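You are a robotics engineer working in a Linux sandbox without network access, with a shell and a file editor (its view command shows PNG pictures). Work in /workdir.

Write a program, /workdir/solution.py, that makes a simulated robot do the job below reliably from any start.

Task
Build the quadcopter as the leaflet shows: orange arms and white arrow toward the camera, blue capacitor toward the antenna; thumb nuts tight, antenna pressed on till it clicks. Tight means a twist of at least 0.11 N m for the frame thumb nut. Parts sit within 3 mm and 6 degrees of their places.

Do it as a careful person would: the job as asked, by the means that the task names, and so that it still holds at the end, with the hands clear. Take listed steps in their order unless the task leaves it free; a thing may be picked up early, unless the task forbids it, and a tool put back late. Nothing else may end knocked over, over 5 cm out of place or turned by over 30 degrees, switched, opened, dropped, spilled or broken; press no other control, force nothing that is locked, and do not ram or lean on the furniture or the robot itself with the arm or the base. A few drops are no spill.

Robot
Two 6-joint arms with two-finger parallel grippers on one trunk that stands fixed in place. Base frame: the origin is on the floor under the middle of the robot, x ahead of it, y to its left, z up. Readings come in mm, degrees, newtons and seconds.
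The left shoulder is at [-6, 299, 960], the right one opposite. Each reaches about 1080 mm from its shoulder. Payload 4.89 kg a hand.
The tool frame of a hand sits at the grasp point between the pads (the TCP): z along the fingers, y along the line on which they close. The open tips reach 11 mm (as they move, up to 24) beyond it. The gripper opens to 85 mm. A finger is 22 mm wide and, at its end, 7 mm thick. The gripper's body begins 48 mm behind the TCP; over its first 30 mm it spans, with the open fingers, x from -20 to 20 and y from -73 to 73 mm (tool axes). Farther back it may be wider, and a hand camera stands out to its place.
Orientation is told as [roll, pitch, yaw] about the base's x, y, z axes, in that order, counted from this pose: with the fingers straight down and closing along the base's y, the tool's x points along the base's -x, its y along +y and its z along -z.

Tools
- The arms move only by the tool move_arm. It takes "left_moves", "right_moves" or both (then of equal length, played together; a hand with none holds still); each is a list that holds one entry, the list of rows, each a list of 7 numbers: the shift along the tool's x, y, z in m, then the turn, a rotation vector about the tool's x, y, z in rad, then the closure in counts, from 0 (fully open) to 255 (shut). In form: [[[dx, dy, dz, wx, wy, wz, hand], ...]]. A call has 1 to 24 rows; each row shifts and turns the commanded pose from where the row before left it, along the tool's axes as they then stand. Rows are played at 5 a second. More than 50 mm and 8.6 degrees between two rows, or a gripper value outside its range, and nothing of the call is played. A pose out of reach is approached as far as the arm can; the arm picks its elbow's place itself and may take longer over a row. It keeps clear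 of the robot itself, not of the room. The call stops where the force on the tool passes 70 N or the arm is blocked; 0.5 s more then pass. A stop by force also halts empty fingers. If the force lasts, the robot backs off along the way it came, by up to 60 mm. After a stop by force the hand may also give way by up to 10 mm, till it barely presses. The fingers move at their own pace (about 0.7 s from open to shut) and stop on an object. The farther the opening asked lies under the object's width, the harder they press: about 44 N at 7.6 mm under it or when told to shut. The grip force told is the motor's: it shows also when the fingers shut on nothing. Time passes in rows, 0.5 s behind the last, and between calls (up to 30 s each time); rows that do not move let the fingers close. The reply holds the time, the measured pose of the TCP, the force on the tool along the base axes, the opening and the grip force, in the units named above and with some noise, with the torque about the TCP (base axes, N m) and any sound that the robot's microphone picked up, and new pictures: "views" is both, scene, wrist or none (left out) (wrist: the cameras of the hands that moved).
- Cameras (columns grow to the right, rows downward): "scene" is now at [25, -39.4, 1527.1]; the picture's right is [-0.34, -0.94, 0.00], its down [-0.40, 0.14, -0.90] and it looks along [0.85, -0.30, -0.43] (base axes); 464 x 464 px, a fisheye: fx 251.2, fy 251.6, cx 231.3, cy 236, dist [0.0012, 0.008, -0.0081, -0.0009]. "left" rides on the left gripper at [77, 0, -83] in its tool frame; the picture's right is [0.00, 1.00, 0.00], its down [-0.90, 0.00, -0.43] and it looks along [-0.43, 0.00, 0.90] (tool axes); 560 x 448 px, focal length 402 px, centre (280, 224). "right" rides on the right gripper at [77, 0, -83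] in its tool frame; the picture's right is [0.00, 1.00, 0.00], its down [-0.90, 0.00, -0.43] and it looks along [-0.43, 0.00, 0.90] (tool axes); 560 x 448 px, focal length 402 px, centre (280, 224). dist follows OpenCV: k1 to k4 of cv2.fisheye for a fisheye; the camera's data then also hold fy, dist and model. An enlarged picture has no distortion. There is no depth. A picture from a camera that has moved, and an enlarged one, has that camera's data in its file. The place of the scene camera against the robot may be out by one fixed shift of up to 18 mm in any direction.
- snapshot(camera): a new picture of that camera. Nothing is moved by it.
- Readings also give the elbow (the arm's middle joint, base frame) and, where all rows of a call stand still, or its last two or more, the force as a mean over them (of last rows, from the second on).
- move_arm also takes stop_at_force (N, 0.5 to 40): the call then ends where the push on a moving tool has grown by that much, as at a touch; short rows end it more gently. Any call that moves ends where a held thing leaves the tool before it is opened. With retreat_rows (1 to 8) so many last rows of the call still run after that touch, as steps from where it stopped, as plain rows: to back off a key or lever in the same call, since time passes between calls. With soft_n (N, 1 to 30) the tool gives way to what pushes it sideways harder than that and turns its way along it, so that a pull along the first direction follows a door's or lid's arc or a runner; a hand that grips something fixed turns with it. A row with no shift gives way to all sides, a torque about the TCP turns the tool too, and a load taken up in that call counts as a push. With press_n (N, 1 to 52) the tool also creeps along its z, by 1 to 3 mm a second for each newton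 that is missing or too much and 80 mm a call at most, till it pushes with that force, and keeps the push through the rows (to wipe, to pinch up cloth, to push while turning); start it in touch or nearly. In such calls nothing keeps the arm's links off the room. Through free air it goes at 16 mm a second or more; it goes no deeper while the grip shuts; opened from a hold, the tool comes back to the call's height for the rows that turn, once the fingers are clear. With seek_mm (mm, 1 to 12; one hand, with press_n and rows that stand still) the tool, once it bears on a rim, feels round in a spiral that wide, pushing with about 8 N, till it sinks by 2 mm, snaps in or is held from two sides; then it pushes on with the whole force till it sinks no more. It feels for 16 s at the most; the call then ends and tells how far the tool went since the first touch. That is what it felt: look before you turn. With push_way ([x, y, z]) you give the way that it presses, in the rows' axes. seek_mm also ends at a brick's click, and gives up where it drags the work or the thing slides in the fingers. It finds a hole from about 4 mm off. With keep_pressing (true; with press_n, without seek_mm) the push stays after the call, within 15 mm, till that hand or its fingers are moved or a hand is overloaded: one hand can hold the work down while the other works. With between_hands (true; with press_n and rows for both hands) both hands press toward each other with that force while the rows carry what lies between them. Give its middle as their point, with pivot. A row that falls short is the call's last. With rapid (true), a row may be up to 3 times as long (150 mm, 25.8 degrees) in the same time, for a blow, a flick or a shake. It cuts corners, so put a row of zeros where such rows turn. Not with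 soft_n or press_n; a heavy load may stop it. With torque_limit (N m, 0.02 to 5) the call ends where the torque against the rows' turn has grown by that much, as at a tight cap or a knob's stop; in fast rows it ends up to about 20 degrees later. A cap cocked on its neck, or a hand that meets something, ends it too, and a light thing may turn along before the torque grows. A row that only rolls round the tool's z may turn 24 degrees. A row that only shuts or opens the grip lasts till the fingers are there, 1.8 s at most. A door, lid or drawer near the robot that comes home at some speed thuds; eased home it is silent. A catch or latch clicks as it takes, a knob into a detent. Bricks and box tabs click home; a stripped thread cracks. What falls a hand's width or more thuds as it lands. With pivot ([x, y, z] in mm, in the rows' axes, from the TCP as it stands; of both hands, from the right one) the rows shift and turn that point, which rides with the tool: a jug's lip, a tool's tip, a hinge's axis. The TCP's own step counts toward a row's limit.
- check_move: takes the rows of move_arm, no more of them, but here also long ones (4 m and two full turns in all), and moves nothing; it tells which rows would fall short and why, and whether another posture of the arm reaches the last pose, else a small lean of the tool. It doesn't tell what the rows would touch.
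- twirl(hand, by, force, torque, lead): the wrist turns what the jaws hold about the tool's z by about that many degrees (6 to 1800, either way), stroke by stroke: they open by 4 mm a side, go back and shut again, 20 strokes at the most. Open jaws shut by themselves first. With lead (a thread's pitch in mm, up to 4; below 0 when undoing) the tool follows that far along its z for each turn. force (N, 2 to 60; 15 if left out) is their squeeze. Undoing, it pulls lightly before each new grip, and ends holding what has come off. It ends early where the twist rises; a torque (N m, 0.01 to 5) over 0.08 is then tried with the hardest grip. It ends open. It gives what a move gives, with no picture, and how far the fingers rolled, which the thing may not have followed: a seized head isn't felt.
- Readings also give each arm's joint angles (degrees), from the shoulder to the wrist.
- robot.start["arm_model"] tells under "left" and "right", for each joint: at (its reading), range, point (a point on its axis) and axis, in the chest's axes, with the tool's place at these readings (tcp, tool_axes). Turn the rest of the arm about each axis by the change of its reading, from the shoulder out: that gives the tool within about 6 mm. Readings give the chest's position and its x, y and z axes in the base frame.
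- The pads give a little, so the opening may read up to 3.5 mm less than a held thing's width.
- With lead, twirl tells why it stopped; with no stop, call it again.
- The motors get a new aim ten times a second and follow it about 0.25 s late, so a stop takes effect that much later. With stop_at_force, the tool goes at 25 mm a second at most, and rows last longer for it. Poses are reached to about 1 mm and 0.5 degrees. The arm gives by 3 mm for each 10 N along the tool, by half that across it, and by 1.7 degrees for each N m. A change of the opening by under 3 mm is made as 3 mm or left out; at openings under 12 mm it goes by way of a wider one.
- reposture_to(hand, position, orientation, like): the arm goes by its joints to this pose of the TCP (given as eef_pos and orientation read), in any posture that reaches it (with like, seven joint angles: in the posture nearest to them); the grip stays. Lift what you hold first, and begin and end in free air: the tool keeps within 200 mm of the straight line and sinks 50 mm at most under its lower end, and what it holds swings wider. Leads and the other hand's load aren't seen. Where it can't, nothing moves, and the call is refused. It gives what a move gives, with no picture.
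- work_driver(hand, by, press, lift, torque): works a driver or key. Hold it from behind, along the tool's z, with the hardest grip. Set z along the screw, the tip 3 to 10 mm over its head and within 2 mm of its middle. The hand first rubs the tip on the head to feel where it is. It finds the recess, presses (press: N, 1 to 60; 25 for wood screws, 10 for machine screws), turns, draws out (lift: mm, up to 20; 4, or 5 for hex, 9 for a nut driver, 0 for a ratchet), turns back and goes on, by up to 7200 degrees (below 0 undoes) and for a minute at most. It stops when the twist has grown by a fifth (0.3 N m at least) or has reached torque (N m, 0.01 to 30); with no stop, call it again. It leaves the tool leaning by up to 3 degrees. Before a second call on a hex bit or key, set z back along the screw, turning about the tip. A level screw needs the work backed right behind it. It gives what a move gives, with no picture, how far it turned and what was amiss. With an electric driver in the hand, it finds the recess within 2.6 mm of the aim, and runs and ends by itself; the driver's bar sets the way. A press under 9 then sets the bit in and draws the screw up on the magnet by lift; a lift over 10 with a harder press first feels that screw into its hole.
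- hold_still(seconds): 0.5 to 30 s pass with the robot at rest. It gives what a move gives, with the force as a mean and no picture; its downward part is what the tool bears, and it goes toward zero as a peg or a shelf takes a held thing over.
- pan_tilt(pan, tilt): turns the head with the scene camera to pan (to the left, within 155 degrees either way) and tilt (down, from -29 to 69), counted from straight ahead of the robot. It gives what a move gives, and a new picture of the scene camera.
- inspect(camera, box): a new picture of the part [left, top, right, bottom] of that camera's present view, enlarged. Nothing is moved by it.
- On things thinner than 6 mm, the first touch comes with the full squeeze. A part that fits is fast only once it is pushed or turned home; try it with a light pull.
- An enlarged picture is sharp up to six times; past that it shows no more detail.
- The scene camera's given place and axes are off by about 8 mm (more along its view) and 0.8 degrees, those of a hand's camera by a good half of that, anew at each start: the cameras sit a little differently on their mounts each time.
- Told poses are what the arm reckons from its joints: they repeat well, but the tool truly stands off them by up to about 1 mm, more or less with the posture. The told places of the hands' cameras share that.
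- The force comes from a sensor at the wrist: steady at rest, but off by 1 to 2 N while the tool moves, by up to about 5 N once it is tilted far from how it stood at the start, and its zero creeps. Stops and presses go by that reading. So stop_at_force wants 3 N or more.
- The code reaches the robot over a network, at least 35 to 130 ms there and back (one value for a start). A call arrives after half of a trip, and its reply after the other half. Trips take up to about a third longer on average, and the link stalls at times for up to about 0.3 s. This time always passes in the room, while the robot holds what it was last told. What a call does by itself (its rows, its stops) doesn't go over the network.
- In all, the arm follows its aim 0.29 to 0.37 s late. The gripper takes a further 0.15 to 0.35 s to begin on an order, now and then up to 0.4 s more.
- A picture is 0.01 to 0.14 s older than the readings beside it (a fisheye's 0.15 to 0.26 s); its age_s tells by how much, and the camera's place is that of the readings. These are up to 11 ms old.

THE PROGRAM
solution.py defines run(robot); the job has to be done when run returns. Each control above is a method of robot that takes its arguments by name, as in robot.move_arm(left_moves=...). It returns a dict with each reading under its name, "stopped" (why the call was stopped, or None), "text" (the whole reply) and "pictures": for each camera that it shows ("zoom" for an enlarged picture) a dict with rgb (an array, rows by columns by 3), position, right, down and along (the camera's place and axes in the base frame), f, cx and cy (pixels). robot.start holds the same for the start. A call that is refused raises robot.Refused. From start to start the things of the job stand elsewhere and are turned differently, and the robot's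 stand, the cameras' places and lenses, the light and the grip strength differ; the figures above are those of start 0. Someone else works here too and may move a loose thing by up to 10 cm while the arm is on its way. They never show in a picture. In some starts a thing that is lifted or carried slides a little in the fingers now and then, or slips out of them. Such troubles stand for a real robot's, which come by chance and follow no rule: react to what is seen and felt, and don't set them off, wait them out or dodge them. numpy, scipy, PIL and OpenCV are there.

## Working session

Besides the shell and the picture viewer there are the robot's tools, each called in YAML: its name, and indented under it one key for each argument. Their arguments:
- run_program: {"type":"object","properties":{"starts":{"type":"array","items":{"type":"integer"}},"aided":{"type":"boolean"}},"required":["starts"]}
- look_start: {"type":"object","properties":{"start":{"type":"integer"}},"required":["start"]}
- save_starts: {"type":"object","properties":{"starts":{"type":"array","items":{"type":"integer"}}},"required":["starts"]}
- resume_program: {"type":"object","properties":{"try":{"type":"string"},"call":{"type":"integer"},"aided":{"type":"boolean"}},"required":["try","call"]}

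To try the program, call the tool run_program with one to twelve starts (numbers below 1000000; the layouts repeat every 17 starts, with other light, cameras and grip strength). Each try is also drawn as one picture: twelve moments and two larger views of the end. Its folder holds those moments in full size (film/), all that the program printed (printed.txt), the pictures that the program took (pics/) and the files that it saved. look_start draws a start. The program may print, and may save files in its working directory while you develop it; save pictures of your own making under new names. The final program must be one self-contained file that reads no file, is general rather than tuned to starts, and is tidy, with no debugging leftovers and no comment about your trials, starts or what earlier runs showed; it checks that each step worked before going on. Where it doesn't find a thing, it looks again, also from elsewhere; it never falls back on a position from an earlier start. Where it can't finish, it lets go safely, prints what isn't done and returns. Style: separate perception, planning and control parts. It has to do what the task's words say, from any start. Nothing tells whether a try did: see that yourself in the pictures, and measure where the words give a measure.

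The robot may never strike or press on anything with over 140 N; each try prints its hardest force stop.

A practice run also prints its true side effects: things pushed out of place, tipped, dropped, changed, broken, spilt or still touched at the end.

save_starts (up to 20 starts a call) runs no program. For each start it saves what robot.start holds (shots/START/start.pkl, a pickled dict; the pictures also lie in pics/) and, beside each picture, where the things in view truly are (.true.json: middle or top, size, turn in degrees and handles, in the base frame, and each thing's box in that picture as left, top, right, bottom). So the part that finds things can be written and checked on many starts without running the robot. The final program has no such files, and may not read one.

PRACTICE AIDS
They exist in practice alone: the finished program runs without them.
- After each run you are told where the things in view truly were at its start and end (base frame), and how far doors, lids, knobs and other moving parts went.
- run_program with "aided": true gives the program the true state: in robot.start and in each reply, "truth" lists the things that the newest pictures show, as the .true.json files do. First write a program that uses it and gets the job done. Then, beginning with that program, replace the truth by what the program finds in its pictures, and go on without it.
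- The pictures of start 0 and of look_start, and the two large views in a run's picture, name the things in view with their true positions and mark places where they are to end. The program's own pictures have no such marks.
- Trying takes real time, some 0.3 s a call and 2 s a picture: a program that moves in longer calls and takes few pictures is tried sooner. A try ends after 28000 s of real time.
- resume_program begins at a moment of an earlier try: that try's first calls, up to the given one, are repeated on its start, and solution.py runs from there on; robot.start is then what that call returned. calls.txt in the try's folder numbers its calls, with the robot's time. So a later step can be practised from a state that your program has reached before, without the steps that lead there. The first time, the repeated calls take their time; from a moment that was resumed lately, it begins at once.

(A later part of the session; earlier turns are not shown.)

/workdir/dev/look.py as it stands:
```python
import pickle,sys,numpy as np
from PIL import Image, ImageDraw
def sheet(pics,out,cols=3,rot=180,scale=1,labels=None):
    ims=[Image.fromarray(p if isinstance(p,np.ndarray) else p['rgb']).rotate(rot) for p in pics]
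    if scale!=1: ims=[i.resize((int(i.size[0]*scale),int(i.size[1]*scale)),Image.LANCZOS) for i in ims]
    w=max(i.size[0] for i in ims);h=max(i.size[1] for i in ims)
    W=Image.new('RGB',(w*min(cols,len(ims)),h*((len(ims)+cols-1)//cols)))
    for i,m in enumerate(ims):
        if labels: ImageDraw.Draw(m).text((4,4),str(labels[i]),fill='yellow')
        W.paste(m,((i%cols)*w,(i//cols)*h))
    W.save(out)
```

View /workdir/pics/a.png

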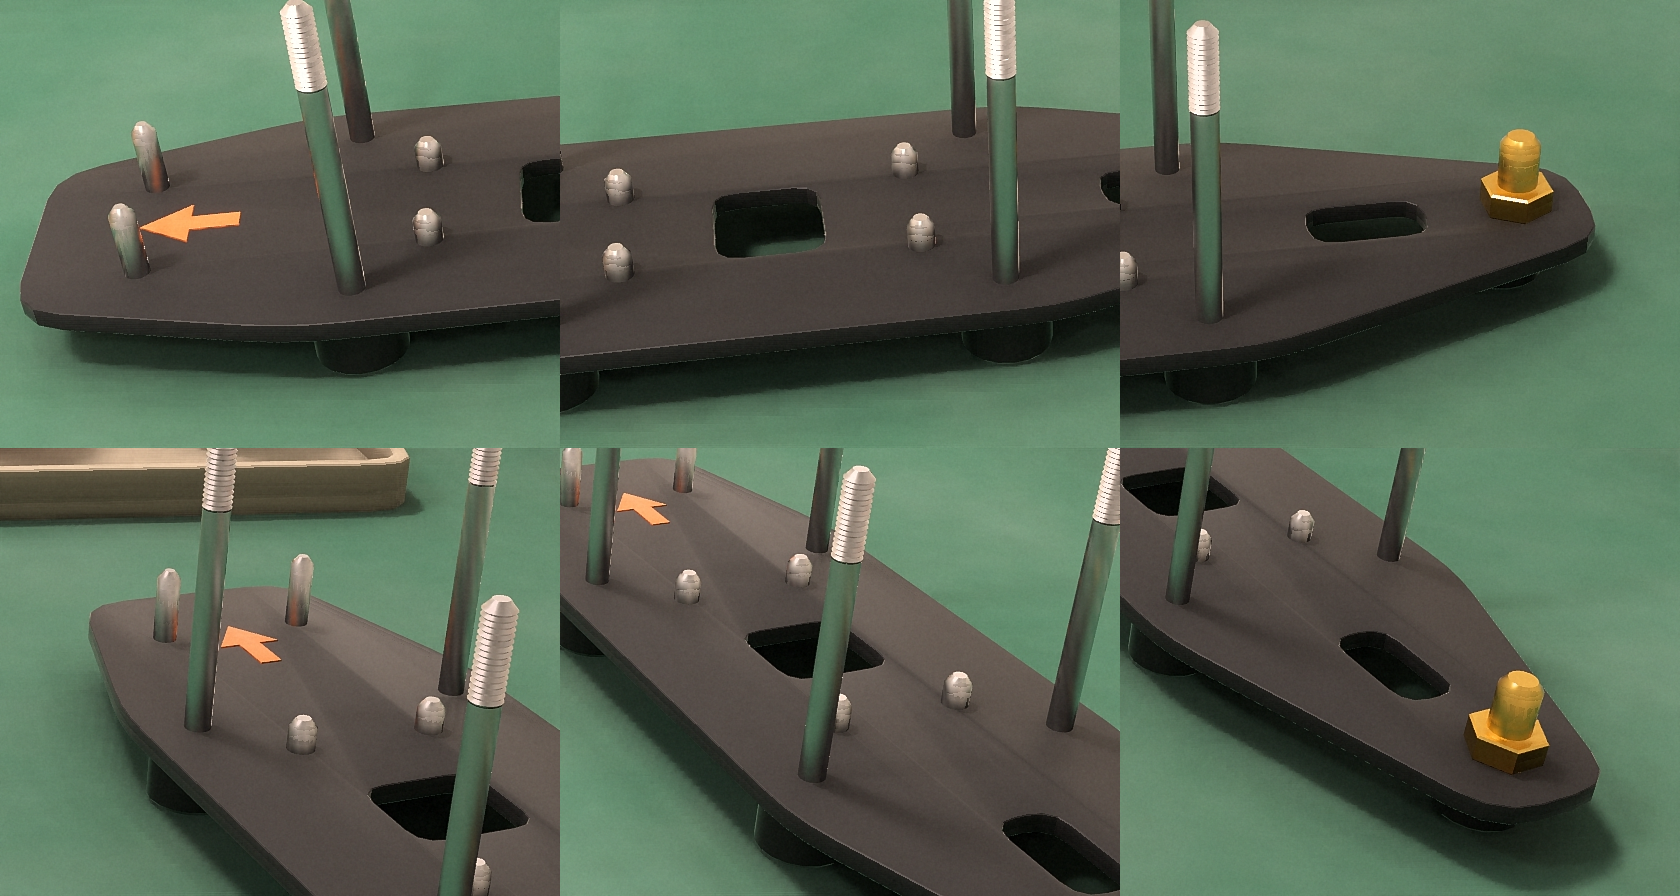

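```bash
cd /workdir && cat > dev/ba0.py <<'E'
import pickle,sys,numpy as np,cv2,itertools
from scipy.optimize import least_squares
from scipy.spatial.transform import Rotation as Rot
D=pickle.load(open(sys.argv[1],'rb'))
sift=cv2.SIFT_create(3000,contrastThreshold=0.02)
def camR(p):
    R=np.stack([p['right'],p['down'],p['along']],1); u,_,v=np.linalg.svd(R); return u@v
out={}
for side in ['right','left']:
    P=[d for d in D if d['side']==side]
    if not P: continue
    F=[]
    for d in P:
        g=cv2.cvtColor(d['pic']['rgb'],cv2.COLOR_RGB2GRAY)
        k,de=sift.detectAndCompute(g,None)
        F.append((np.array([q.pt for q in k]).reshape(-1,2),de))
    M=[]
    bf=cv2.BFMatcher()
    for i,j in itertools.combinations(range(len(P)),2):
        a,b=P[i]['pic'],P[j]['pic']
        if np.linalg.norm(a['position']-b['position'])<20 or a['along']@b['along']<0.7 or len(F[i][0])<3 or len(F[j][0])<3: continue
        if not(P[i]['zoom']==P[j]['zoom']): continue
        for m,n in bf.knnMatch(F[i][1],F[j][1],k=2):
            if m.distance<0.65*n.distance: M.append((i,j,*F[i][0][m.queryIdx],*F[j][0][m.trainIdx]))
    M=np.array(M); print(side,len(M))
    Rs=np.array([camR(d['pic']) for d in P]); Ps=np.array([d['pic']['position'] for d in P])
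    K=np.array([[d['pic']['f'],d['pic']['cx'],d['pic']['cy']] for d in P])
    def rays(x,idx,uv):
        dR=Rot.from_rotvec(x[:3]/100).as_matrix()
        v=np.c_[(uv-0.25+0.5*OFF-K[idx,1:])/(K[idx,:1]*(1+x[6]/100)),np.ones(len(idx))]
        v/=np.linalg.norm(v,axis=1,keepdims=True)
        return Ps[idx]+Rs[idx]@x[3:6], np.einsum('nij,nj->ni',Rs[idx]@dR,v)
    OFF=1
    def res(x,M,full=False):
        o1,d1=rays(x,M[:,0].astype(int),M[:,2:4]); o2,d2=rays(x,M[:,1].astype(int),M[:,4:6])
        n=np.cross(d1,d2); s=np.linalg.norm(n,axis=1)
        e=((o2-o1)*n).sum(1)/s
        if full:
            t=(np.cross(o2-o1,d2)*n).sum(1)/s**2
            return e,o1+d1*t[:,None]
        return e
    x=np.zeros(7)
    e,X=res(x,M,True); M=M[(abs(e)<15)&(X[:,2]>715)&(X[:,2]<1020)&(X[:,0]>650)]
    for sc in [3,1,0.4,0.2]:
        x=least_squares(lambda x:res(x,M),x,loss='cauchy',f_scale=sc).x
        e,X=res(x,M,True); print(sc,len(M),np.round(x,3),np.median(abs(e)))
    ok=abs(e)<0.3
    print(np.histogram(X[ok,2],bins=np.arange(736,760,0.5))[0])
    out[side]=x
pickle.dump(out,open(sys.argv[2],'wb'))
E
time python3 dev/ba0.py runs/006_start0/data.pkl dev/cal0.pkl
```

```text
right 4533
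3 1416 [-0.31  -0.616  0.25   0.095 -3.232 13.978 -0.108] 0.6201858443534445
1 1416 [-0.058 -0.729  0.289  0.557 -2.484 11.941 -0.445] 0.4952877728638141
0.4 1416 [-0.03  -0.741  0.282  0.605 -2.508 11.61  -0.491] 0.4875072752481799
0.2 1416 [-0.016 -0.723  0.268  0.519 -2.495 11.819 -0.579] 0.4898251083509233
[ 1  0  1  0  0  0  1  0  1  0  1  0  0  1  0  3  5  1  1  0  2  2  1  1
  3  6  6  5  8 16 38 49 29 23  6 12  2 14 14 13  2  5  7  5  3 12 16]
left 1337
3 535 [ 1.320000e+00  7.640000e-01 -1.723950e+02  1.670000e-01 -3.300000e-02
  2.987140e+02  1.186485e+04] 0.3165198395644842
1 535 [ 1.3690000e+00  7.9600000e-01 -1.7800500e+02  1.9400000e-01
  1.0800000e-01  2.9445200e+02  1.1368697e+04] 0.3007678675998306
0.4 535 [ 1.2990000e+00  9.1200000e-01 -2.2753800e+02  3.5400000e-01
  3.8600000e-01  2.7980600e+02  1.9176671e+04] 0.17640526371536253
0.2 535 [ 1.1270000e+00  1.1750000e+00 -2.8806900e+02  2.5600000e-01
  2.4600000e-01  2.9468600e+02  2.5039326e+04] 0.08046073289958366
[0 0 0 0 0 0 0 0 0 0 0 0 0 0 0 0 0 0 0 0 0 0 0 0 0 0 0 0 0 0 0 0 0 0 0 0 0
 0 0 0 0 0 0 0 0 0 0]
real	0m4.706s
user	0m5.999s
sys	0m0.643s
```

```bash
cd /workdir && cat > dev/off.py <<'E'
import pickle,sys,numpy as np,cv2
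from scipy.optimize import least_squares
from scipy.spatial.transform import Rotation as Rot
def camR(p):
    R=np.stack([p['right'],p['down'],p['along']],1); u,_,v=np.linalg.svd(R); return u@v
class Cam:
    def __init__(s,p,x=np.zeros(7)):
        R=camR(p); s.R=R@Rot.from_rotvec(x[:3]/100).as_matrix(); s.p=p['position']+R@x[3:6]
        s.f=p['f']*(1+x[6]/100); s.c=np.array([p['cx'],p['cy']])-0.5; s.rgb=p['rgb']
    def proj(s,X):
        q=(np.asarray(X)-s.p)@s.R; return s.c+s.f*q[...,:2]/q[...,2:]
    def ray(s,uv):
        uv=np.asarray(uv,float); v=np.concatenate([(uv-s.c)/s.f,np.ones(uv.shape[:-1]+(1,))],-1); return v@s.R.T
    def onz(s,uv,z):
        d=s.ray(uv); return s.p+d*((z-s.p[2])/d[...,2:])
def ortho(cams,o,ex,ey,xr,yr,res,grid=5):
    xs=np.arange(xr[0],xr[1],res); ys=np.arange(yr[1],yr[0],-res)
    X=np.array(o)+xs[None,:,None]*np.array(ex)+ys[:,None,None]*np.array(ey)
    out=np.zeros(X.shape[:2]+(3,),np.uint8)
    for c in cams:
        uv=c.proj(X).astype(np.float32); m=(uv[...,0]>0)&(uv[...,0]<559)&(uv[...,1]>0)&(uv[...,1]<447)
        out[m]=cv2.remap(c.rgb,uv[...,0],uv[...,1],cv2.INTER_CUBIC)[m]
    out=(255*(out/255.)**0.7).astype(np.uint8)
    if grid:
        g=out.copy()
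        for x in np.arange(np.ceil(xr[0]/grid)*grid,xr[1],grid):
            u=int(round((x-xr[0])/res)); cv2.line(g,(u,0),(u,out.shape[0]),(0,255,255),1)
        for y in np.arange(np.ceil(yr[0]/grid)*grid,yr[1],grid):
            v=int(round((yr[1]-y)/res)); cv2.line(g,(0,v),(out.shape[1],v),(0,255,255),1)
        out=cv2.addWeighted(out,0.75,g,0.25,0)
        for x in np.arange(np.ceil(xr[0]/grid/2)*grid*2,xr[1],grid*2): cv2.putText(out,'%g'%x,(int((x-xr[0])/res)-8,12),0,0.38,(255,255,0),1)
        for y in np.arange(np.ceil(yr[0]/grid/2)*grid*2,yr[1],grid*2): cv2.putText(out,'%g'%y,(1,int((yr[1]-y)/res)+4),0,0.38,(255,255,0),1)
    return out
def imsave(n,a): cv2.imwrite(n,a[...,::-1])
E
cat > dev/t1.py <<'E'
from off import *
D=pickle.load(open('runs/006_start0/data.pkl','rb'))
obs=[]
for i in range(0,48,4):
    for j in (i,i+1):
        p=D[j]['pic']; c=Cam(p); im=p['rgb'].astype(float)
        g=c.proj([908-11,-248+65,750]); 
        o=im[...,0]-im[...,2]
        m=((o>70)&(im[...,0]>1.25*im[...,1])).astype(np.uint8)
        n,lab,st,ce=cv2.connectedComponentsWithStats(m)
        k=[a for a in range(1,n) if np.linalg.norm(ce[a]-g)<c.f*0.08]
        k=max(k,key=lambda a:st[a,4]); mm=cv2.dilate((lab==k).astype(np.uint8),np.ones((5,5)))>0
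        hi=np.median(o[lab==k]); w=np.clip((o-8)/(hi-8),0,1)*mm; w[w<0.1]=0
        yy,xx=np.mgrid[:448,:560]; uv=np.array([(w*xx).sum(),(w*yy).sum()])/w.sum()
        if j>i and i not in(20,32): obs.append((p,uv))
def res(x):
    return np.concatenate([(Cam(p,np.r_[x[:6],0]).proj(x[6:9])-uv)/p['f']*230 for p,uv in obs])
r=least_squares(res,np.r_[np.zeros(6),897,-183,750],loss='soft_l1',f_scale=0.2); print(np.round(r.x,3)); print(np.round(r.fun.reshape(-1,2),2).T)
print(np.sqrt(np.diag(np.linalg.inv(r.jac.T@r.jac)))*0.1)
pickle.dump({'right':np.r_[r.x[:6],0]},open('dev/cal0.pkl','wb'))
x=np.r_[r.x[:6],0]
ex=[np.cos(np.radians(100)),np.sin(np.radians(100)),0]; ey=[-ex[1],ex[0],0]
imsave('pics/a.png',np.vstack([ortho([Cam(D[j]['pic'],x) for j in J],[908,-248,r.x[8]],ex,ey,(-92,92),(-34,34),0.1) for J in [(0,1,3,2),(36,37,39,38)]]))
E
PYTHONPATH=dev python3 dev/t1.py
```

```text
Traceback (most recent call last):
  File "/workdir/dev/t1.py", line 1, in <module>
    from off import *
  File "/workdir/dev/off.py", line 1, in <module>
    import pickle,sys,numpy as np,cv2
ModuleNotFoundError: No module named 'cv2'
```

View /workdir/pics/a.png

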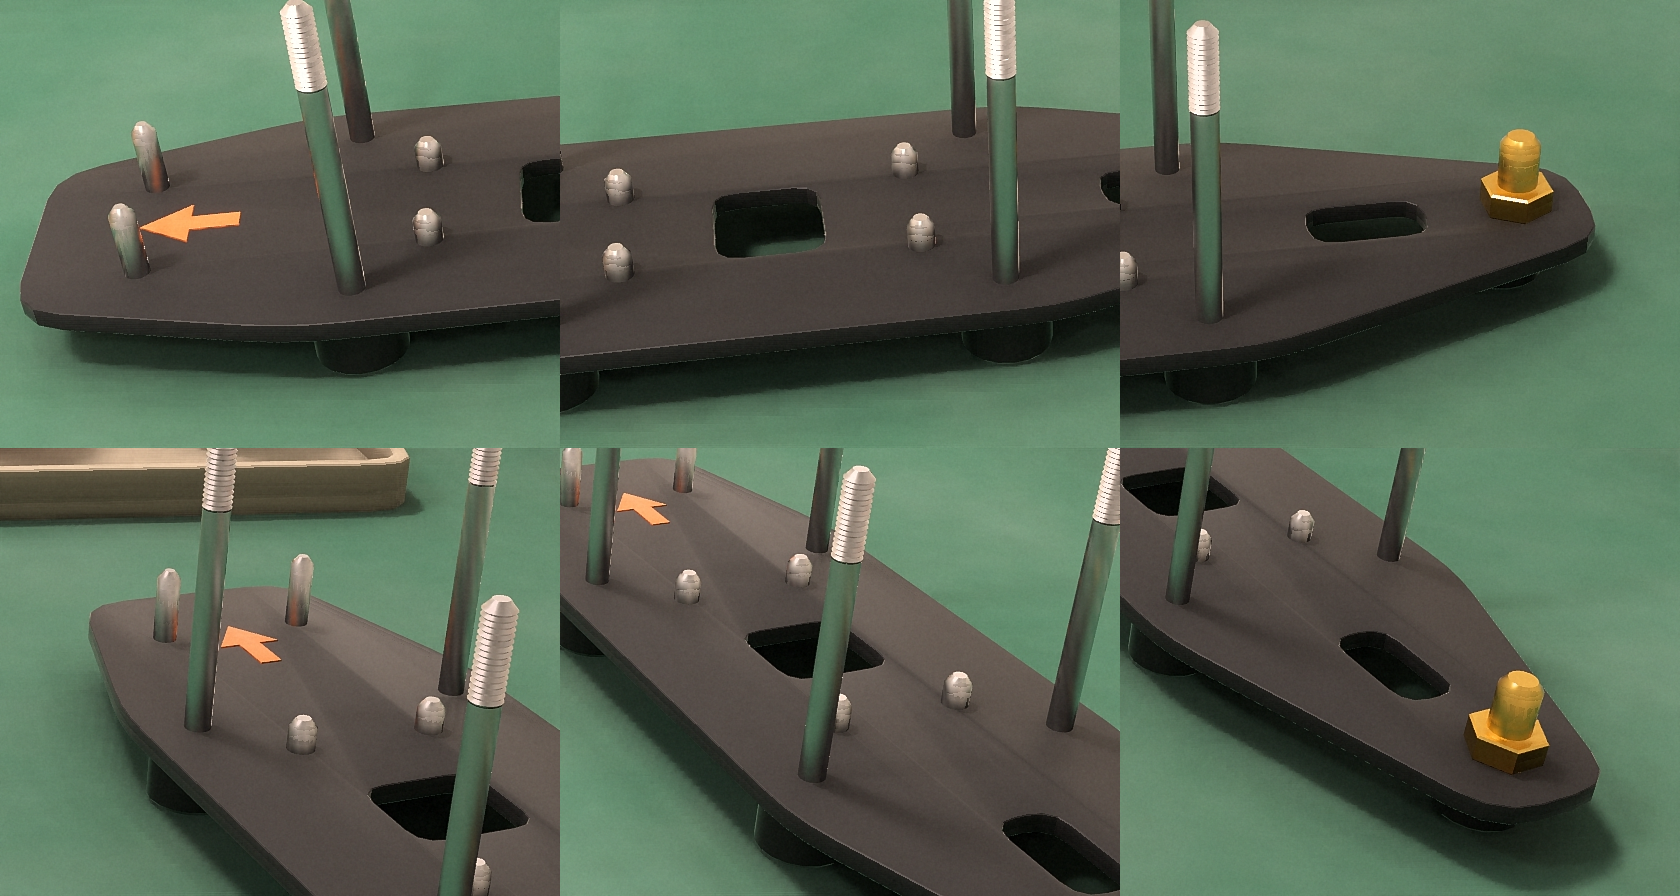

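```bash
cd /workdir && python3 dev/t1.py
```

```text
[-1.13000e-01 -9.81000e-01  3.39000e-01  1.42000e+00 -2.78100e+00
  1.16500e+01  8.98126e+02 -1.85550e+02  7.51681e+02]
[[-0.18 -0.04  0.2  -0.76  0.03 -0.06  0.09 -0.04  0.14  0.15]
 [-0.08  0.02  0.01 -0.24  0.2   0.24 -0.17  0.05 -0.08  0.1 ]]
[0.11137064 0.10947295 0.26955985 0.29419888 0.37763126 0.88747392
 0.24840753 0.43731439 0.31330829]
```

View /workdir/pics/a.png

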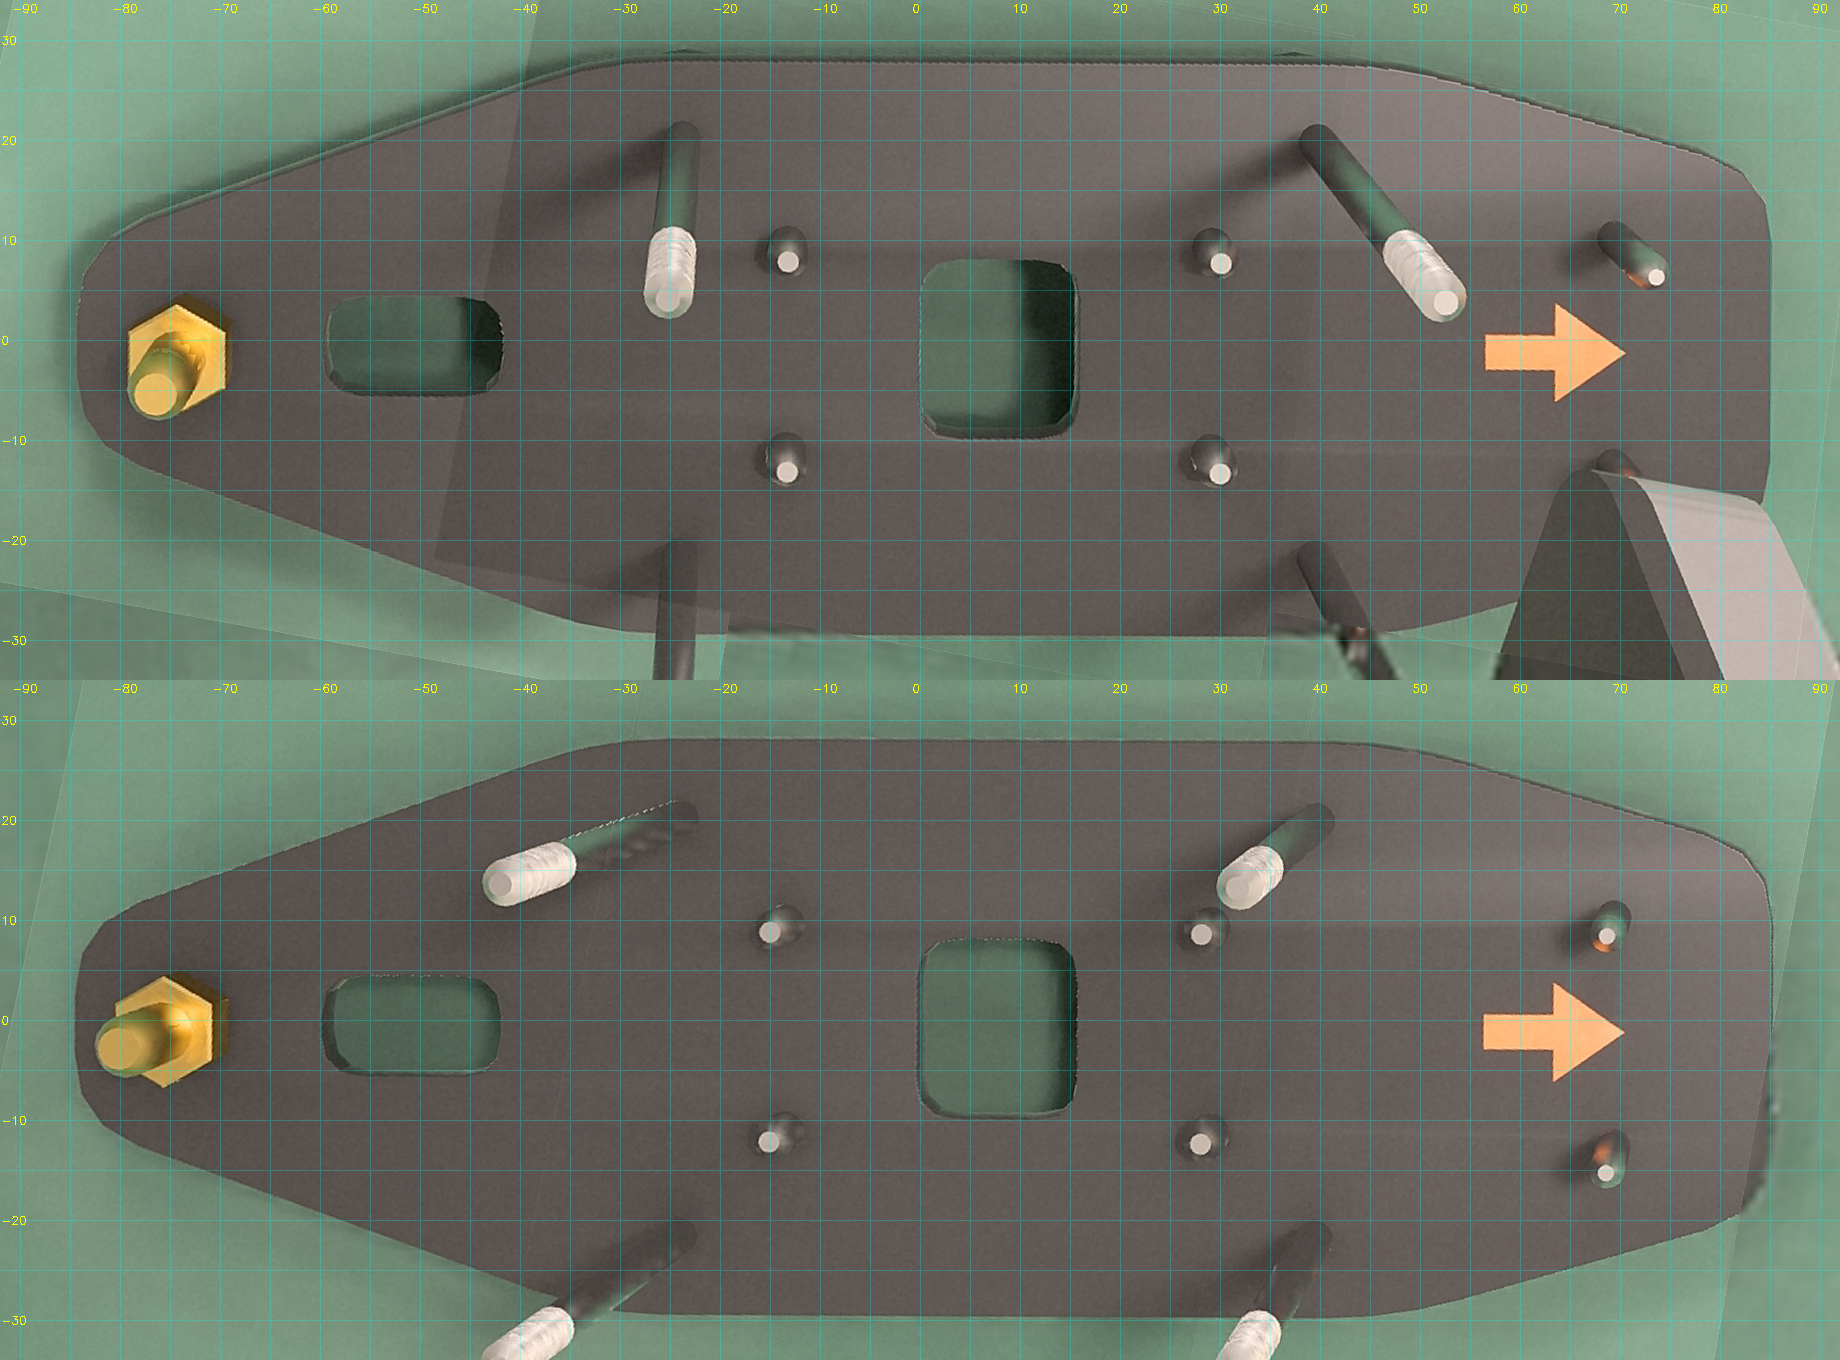

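```bash
cd /workdir
cat > dev/t2.py <<'E'
from off import *
D=pickle.load(open('runs/006_start0/data.pkl','rb')); x=pickle.load(open('dev/cal0.pkl','rb'))['right']
def ax(y): y=np.radians(y); return [np.cos(y),np.sin(y),0],[-np.sin(y),np.cos(y),0]
rows=[]
a=[ortho([Cam(D[j]['pic'],x) for j in (b,b+1)],[885,-487,z],*ax(-90),(-35,35),(-25,25),0.11) for b,z in [(48,750),(72,750)]]
a+=[ortho([Cam(D[j]['pic'],x) for j in (b,b+2)],[943,-493,z],*ax(-90),(-25,25),(-25,25),0.11) for b,z in [(48,749)]]
rows.append(np.hstack(a))
a=[ortho([Cam(D[j]['pic'],x) for j in (b,b+3,b+4)],[866,-691,z],*ax(-2),(-72,72),(-33,33),0.11) for b,z in [(48,757)]]
rows.append(np.hstack(a))
w=max(r.shape[1] for r in rows)
imsave('pics/a.png',np.vstack([np.pad(r,((0,0),(0,w-r.shape[1]),(0,0))) for r in rows]))
from look import sheet
sheet([D[i]['pic'] for i in [57,58,61,62,63,77]],'pics/b.png',scale=0.9)
E
python3 dev/t2.py
```

```text
(no output)
```

View /workdir/pics/a.png

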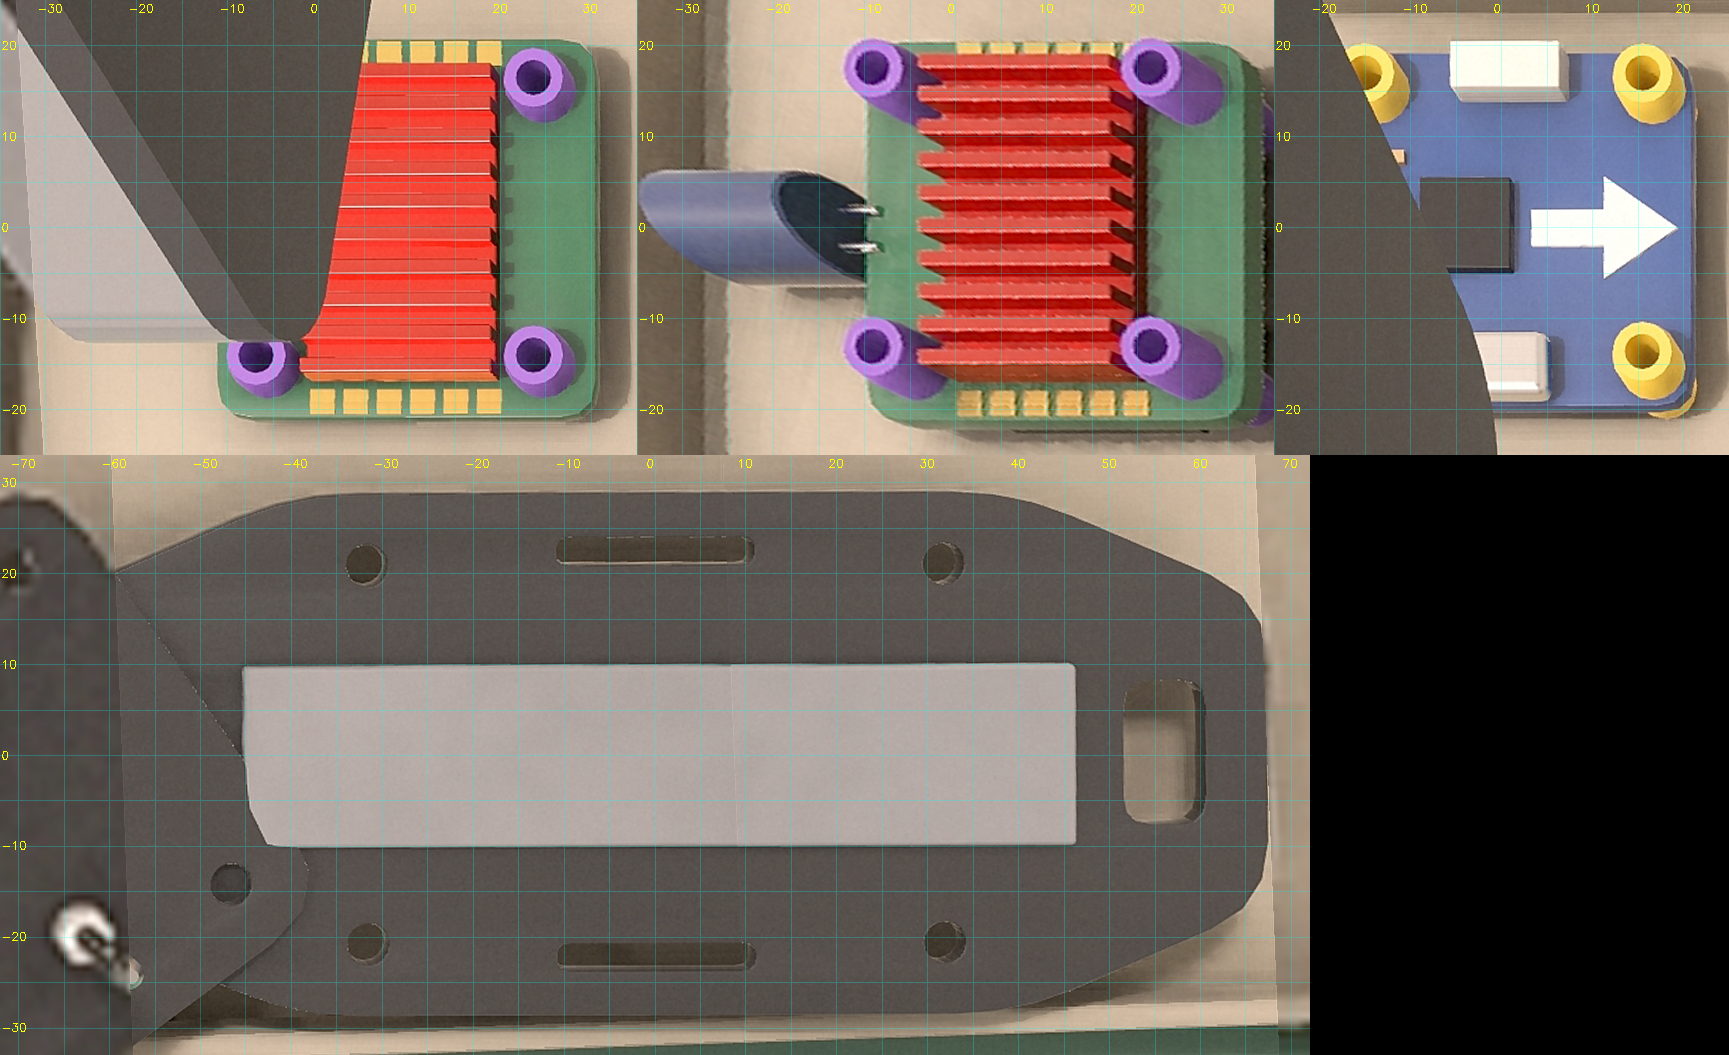

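View /workdir/pics/b.png

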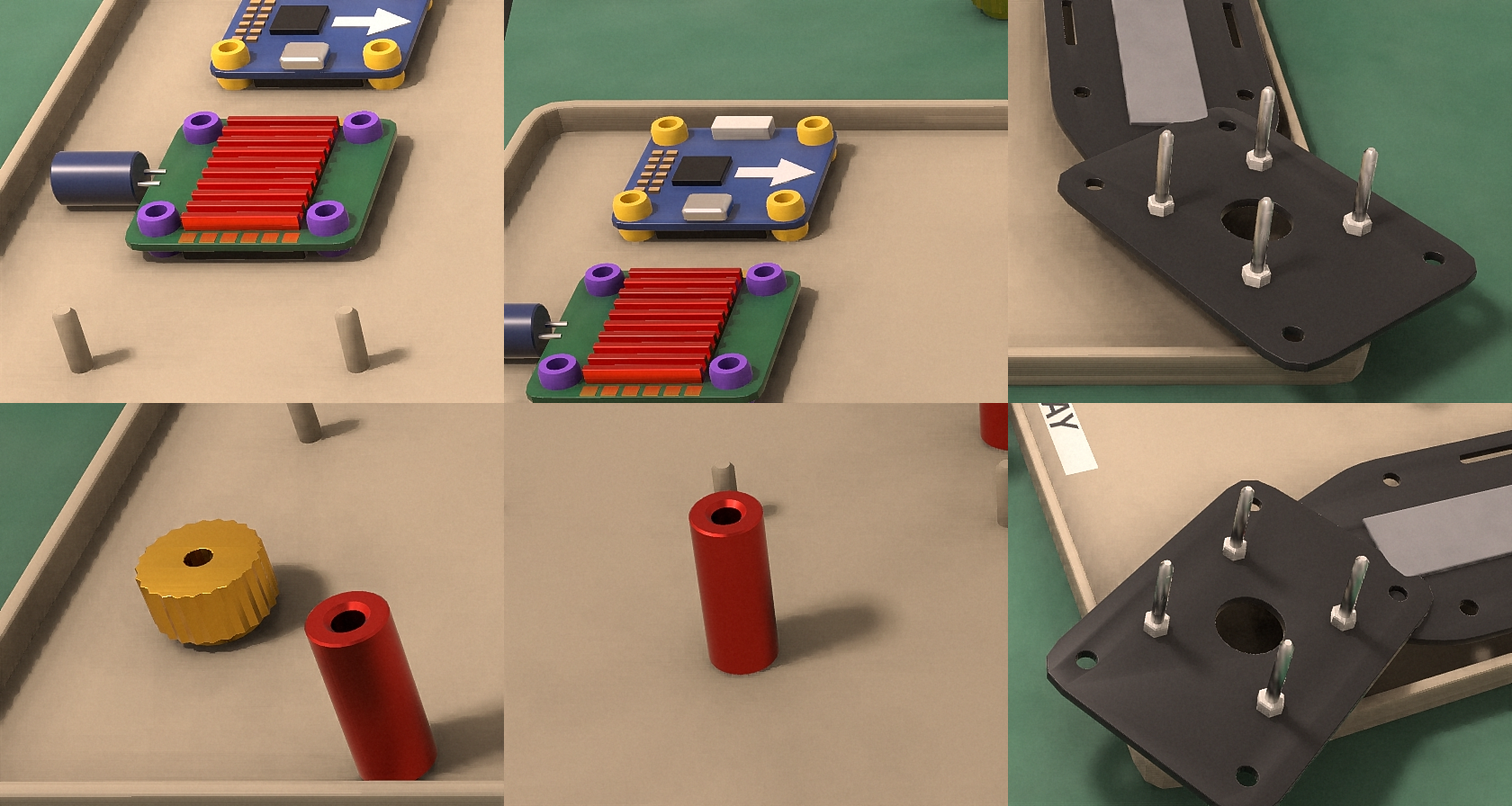

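```bash
cd /workdir && python3 - <<'E'
import sys; sys.path.insert(0,'dev')
from look import *
D=pickle.load(open('runs/006_start0/data.pkl','rb'))
sheet([D[i]['pic'] for i in [91,92,93,94,103,98]],'pics/b.png')
E
```

```text
(no output)
```

View /workdir/pics/b.png

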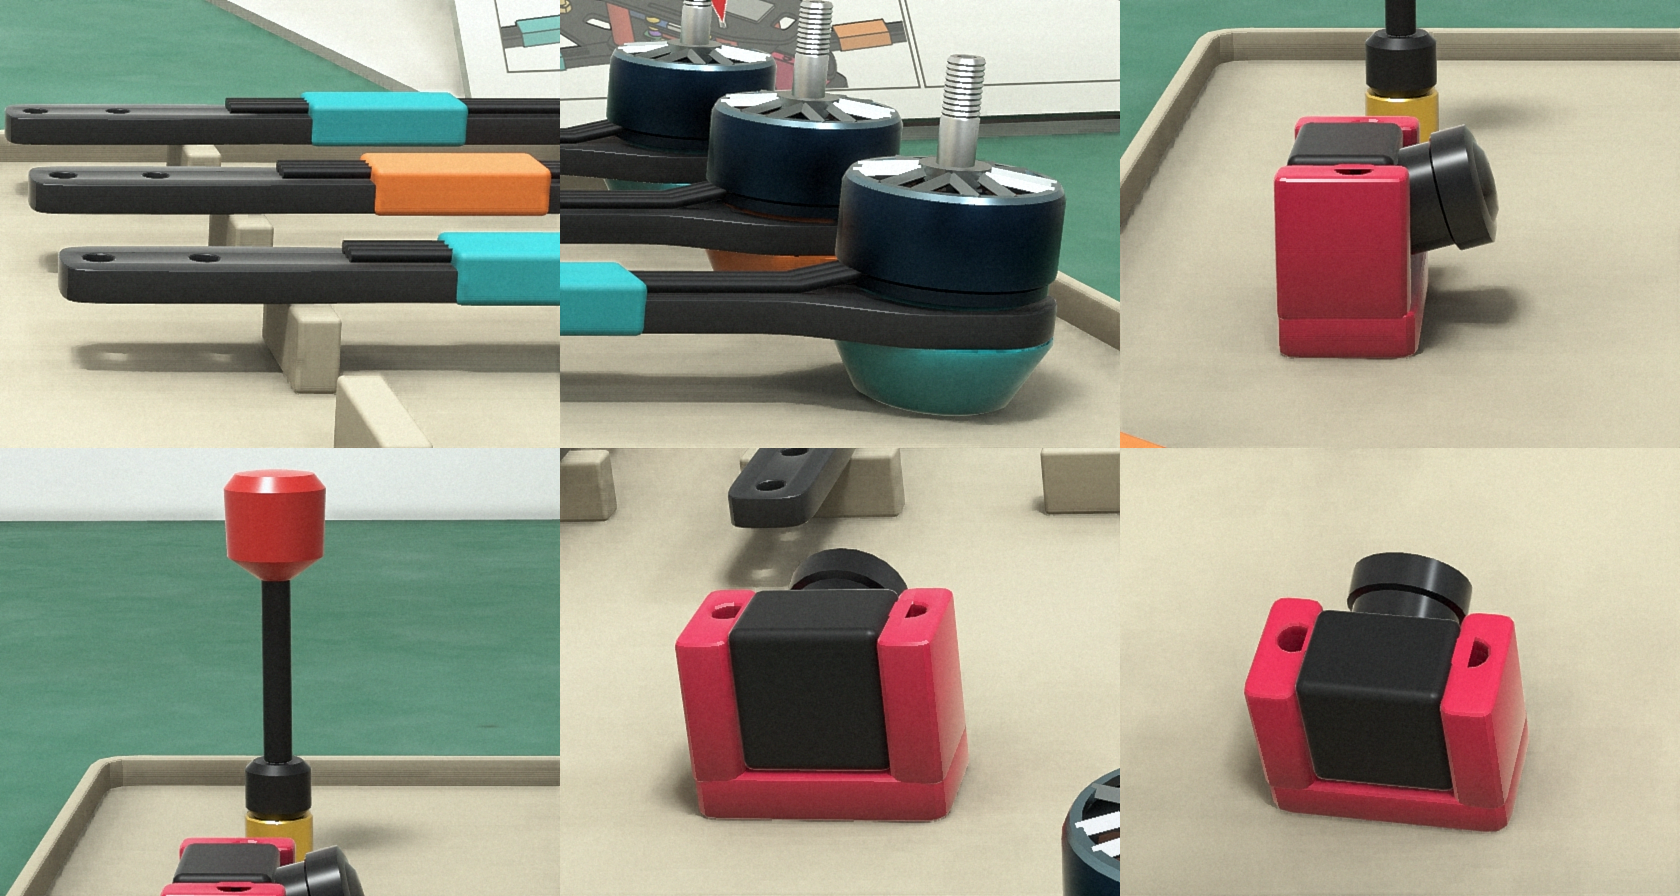

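```bash
cd /workdir && cat > dev/t3.py <<'E'
from off import *
D=pickle.load(open('runs/006_start0/data.pkl','rb')); cal=pickle.load(open('dev/cal0.pkl','rb'))
G=np.array([[833,8,760.],[883,7,760],[933,6,760],[897,129,808]])
obs=[]
for i in range(80,120,5):
    p=D[i]['pic']; c=Cam(p); im=p['rgb'].astype(float); r,g,b=im.transpose(2,0,1)
    for k,m in enumerate([(b>1.6*r)&(b>0.85*g)&(b>90),(r>1.3*g)&(g>1.3*b)&(r>120),(b>1.6*r)&(b>0.85*g)&(b>90),(r>1.7*g)&(r>100)&(b<1.15*g)]):
        n,lab,st,ce=cv2.connectedComponentsWithStats(m.astype(np.uint8)); q=c.proj(G[k])
        K=[a for a in range(1,n) if np.linalg.norm(ce[a]-q)<18 and st[a,4]>100]
        if K: obs.append((p,k,ce[max(K,key=lambda a:st[a,4])]))
def res(x): return np.concatenate([(Cam(p,np.r_[x[:6],0]).proj(x[6+3*k:9+3*k])-uv) for p,k,uv in obs])
r=least_squares(res,np.r_[np.zeros(6),G.ravel()],loss='cauchy',f_scale=0.4); print(len(obs),np.round(r.x,2),np.median(abs(r.fun)))
x=cal['left']=np.r_[r.x[:6],0]; pickle.dump(cal,open('dev/cal0.pkl','wb'))
def ax(y): y=np.radians(y); return np.array([np.cos(y),np.sin(y),0]),np.array([-np.sin(y),np.cos(y),0])
ex,ey=ax(-91); ez=[0,0,1]
C=lambda *J:[Cam(D[j]['pic'],x) for j in J]
rows=[ortho(C(80,82,81),[833,0,759],ex,ey,(-75,75),(-16,16),0.1),ortho(C(90,92,91),[833,0,744],ex,ez,(-75,75),(-3,52),0.1)]
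rows.append(np.hstack([ortho(C(80,83),[811,126,768],ex,ey,(-20,20),(-20,20),0.1),ortho(C(93),np.array([811,126,744])-16*ey,ex,ez,(-20,20),(-5,35),0.1),ortho(C(94),[897,129,744],ez,-ex,(-3,75),(-20,20),0.1)]))
w=max(r.shape[1] for r in rows)
imsave('pics/a.png',np.vstack([np.pad(r,((0,0),(0,w-r.shape[1]),(0,0))) for r in rows]))
E
python3 dev/t3.py
```

```text
32 [-1.7000e-01 -2.0000e-02  5.1000e-01 -9.0000e-02 -1.1700e+00 -1.6000e+00
  8.3133e+02  1.2900e+00  7.5916e+02  8.8157e+02  1.6000e-01  7.5858e+02
  9.3155e+02 -6.7000e-01  7.5847e+02  8.9724e+02  1.2910e+02  8.0630e+02] 0.19995469970820068
```

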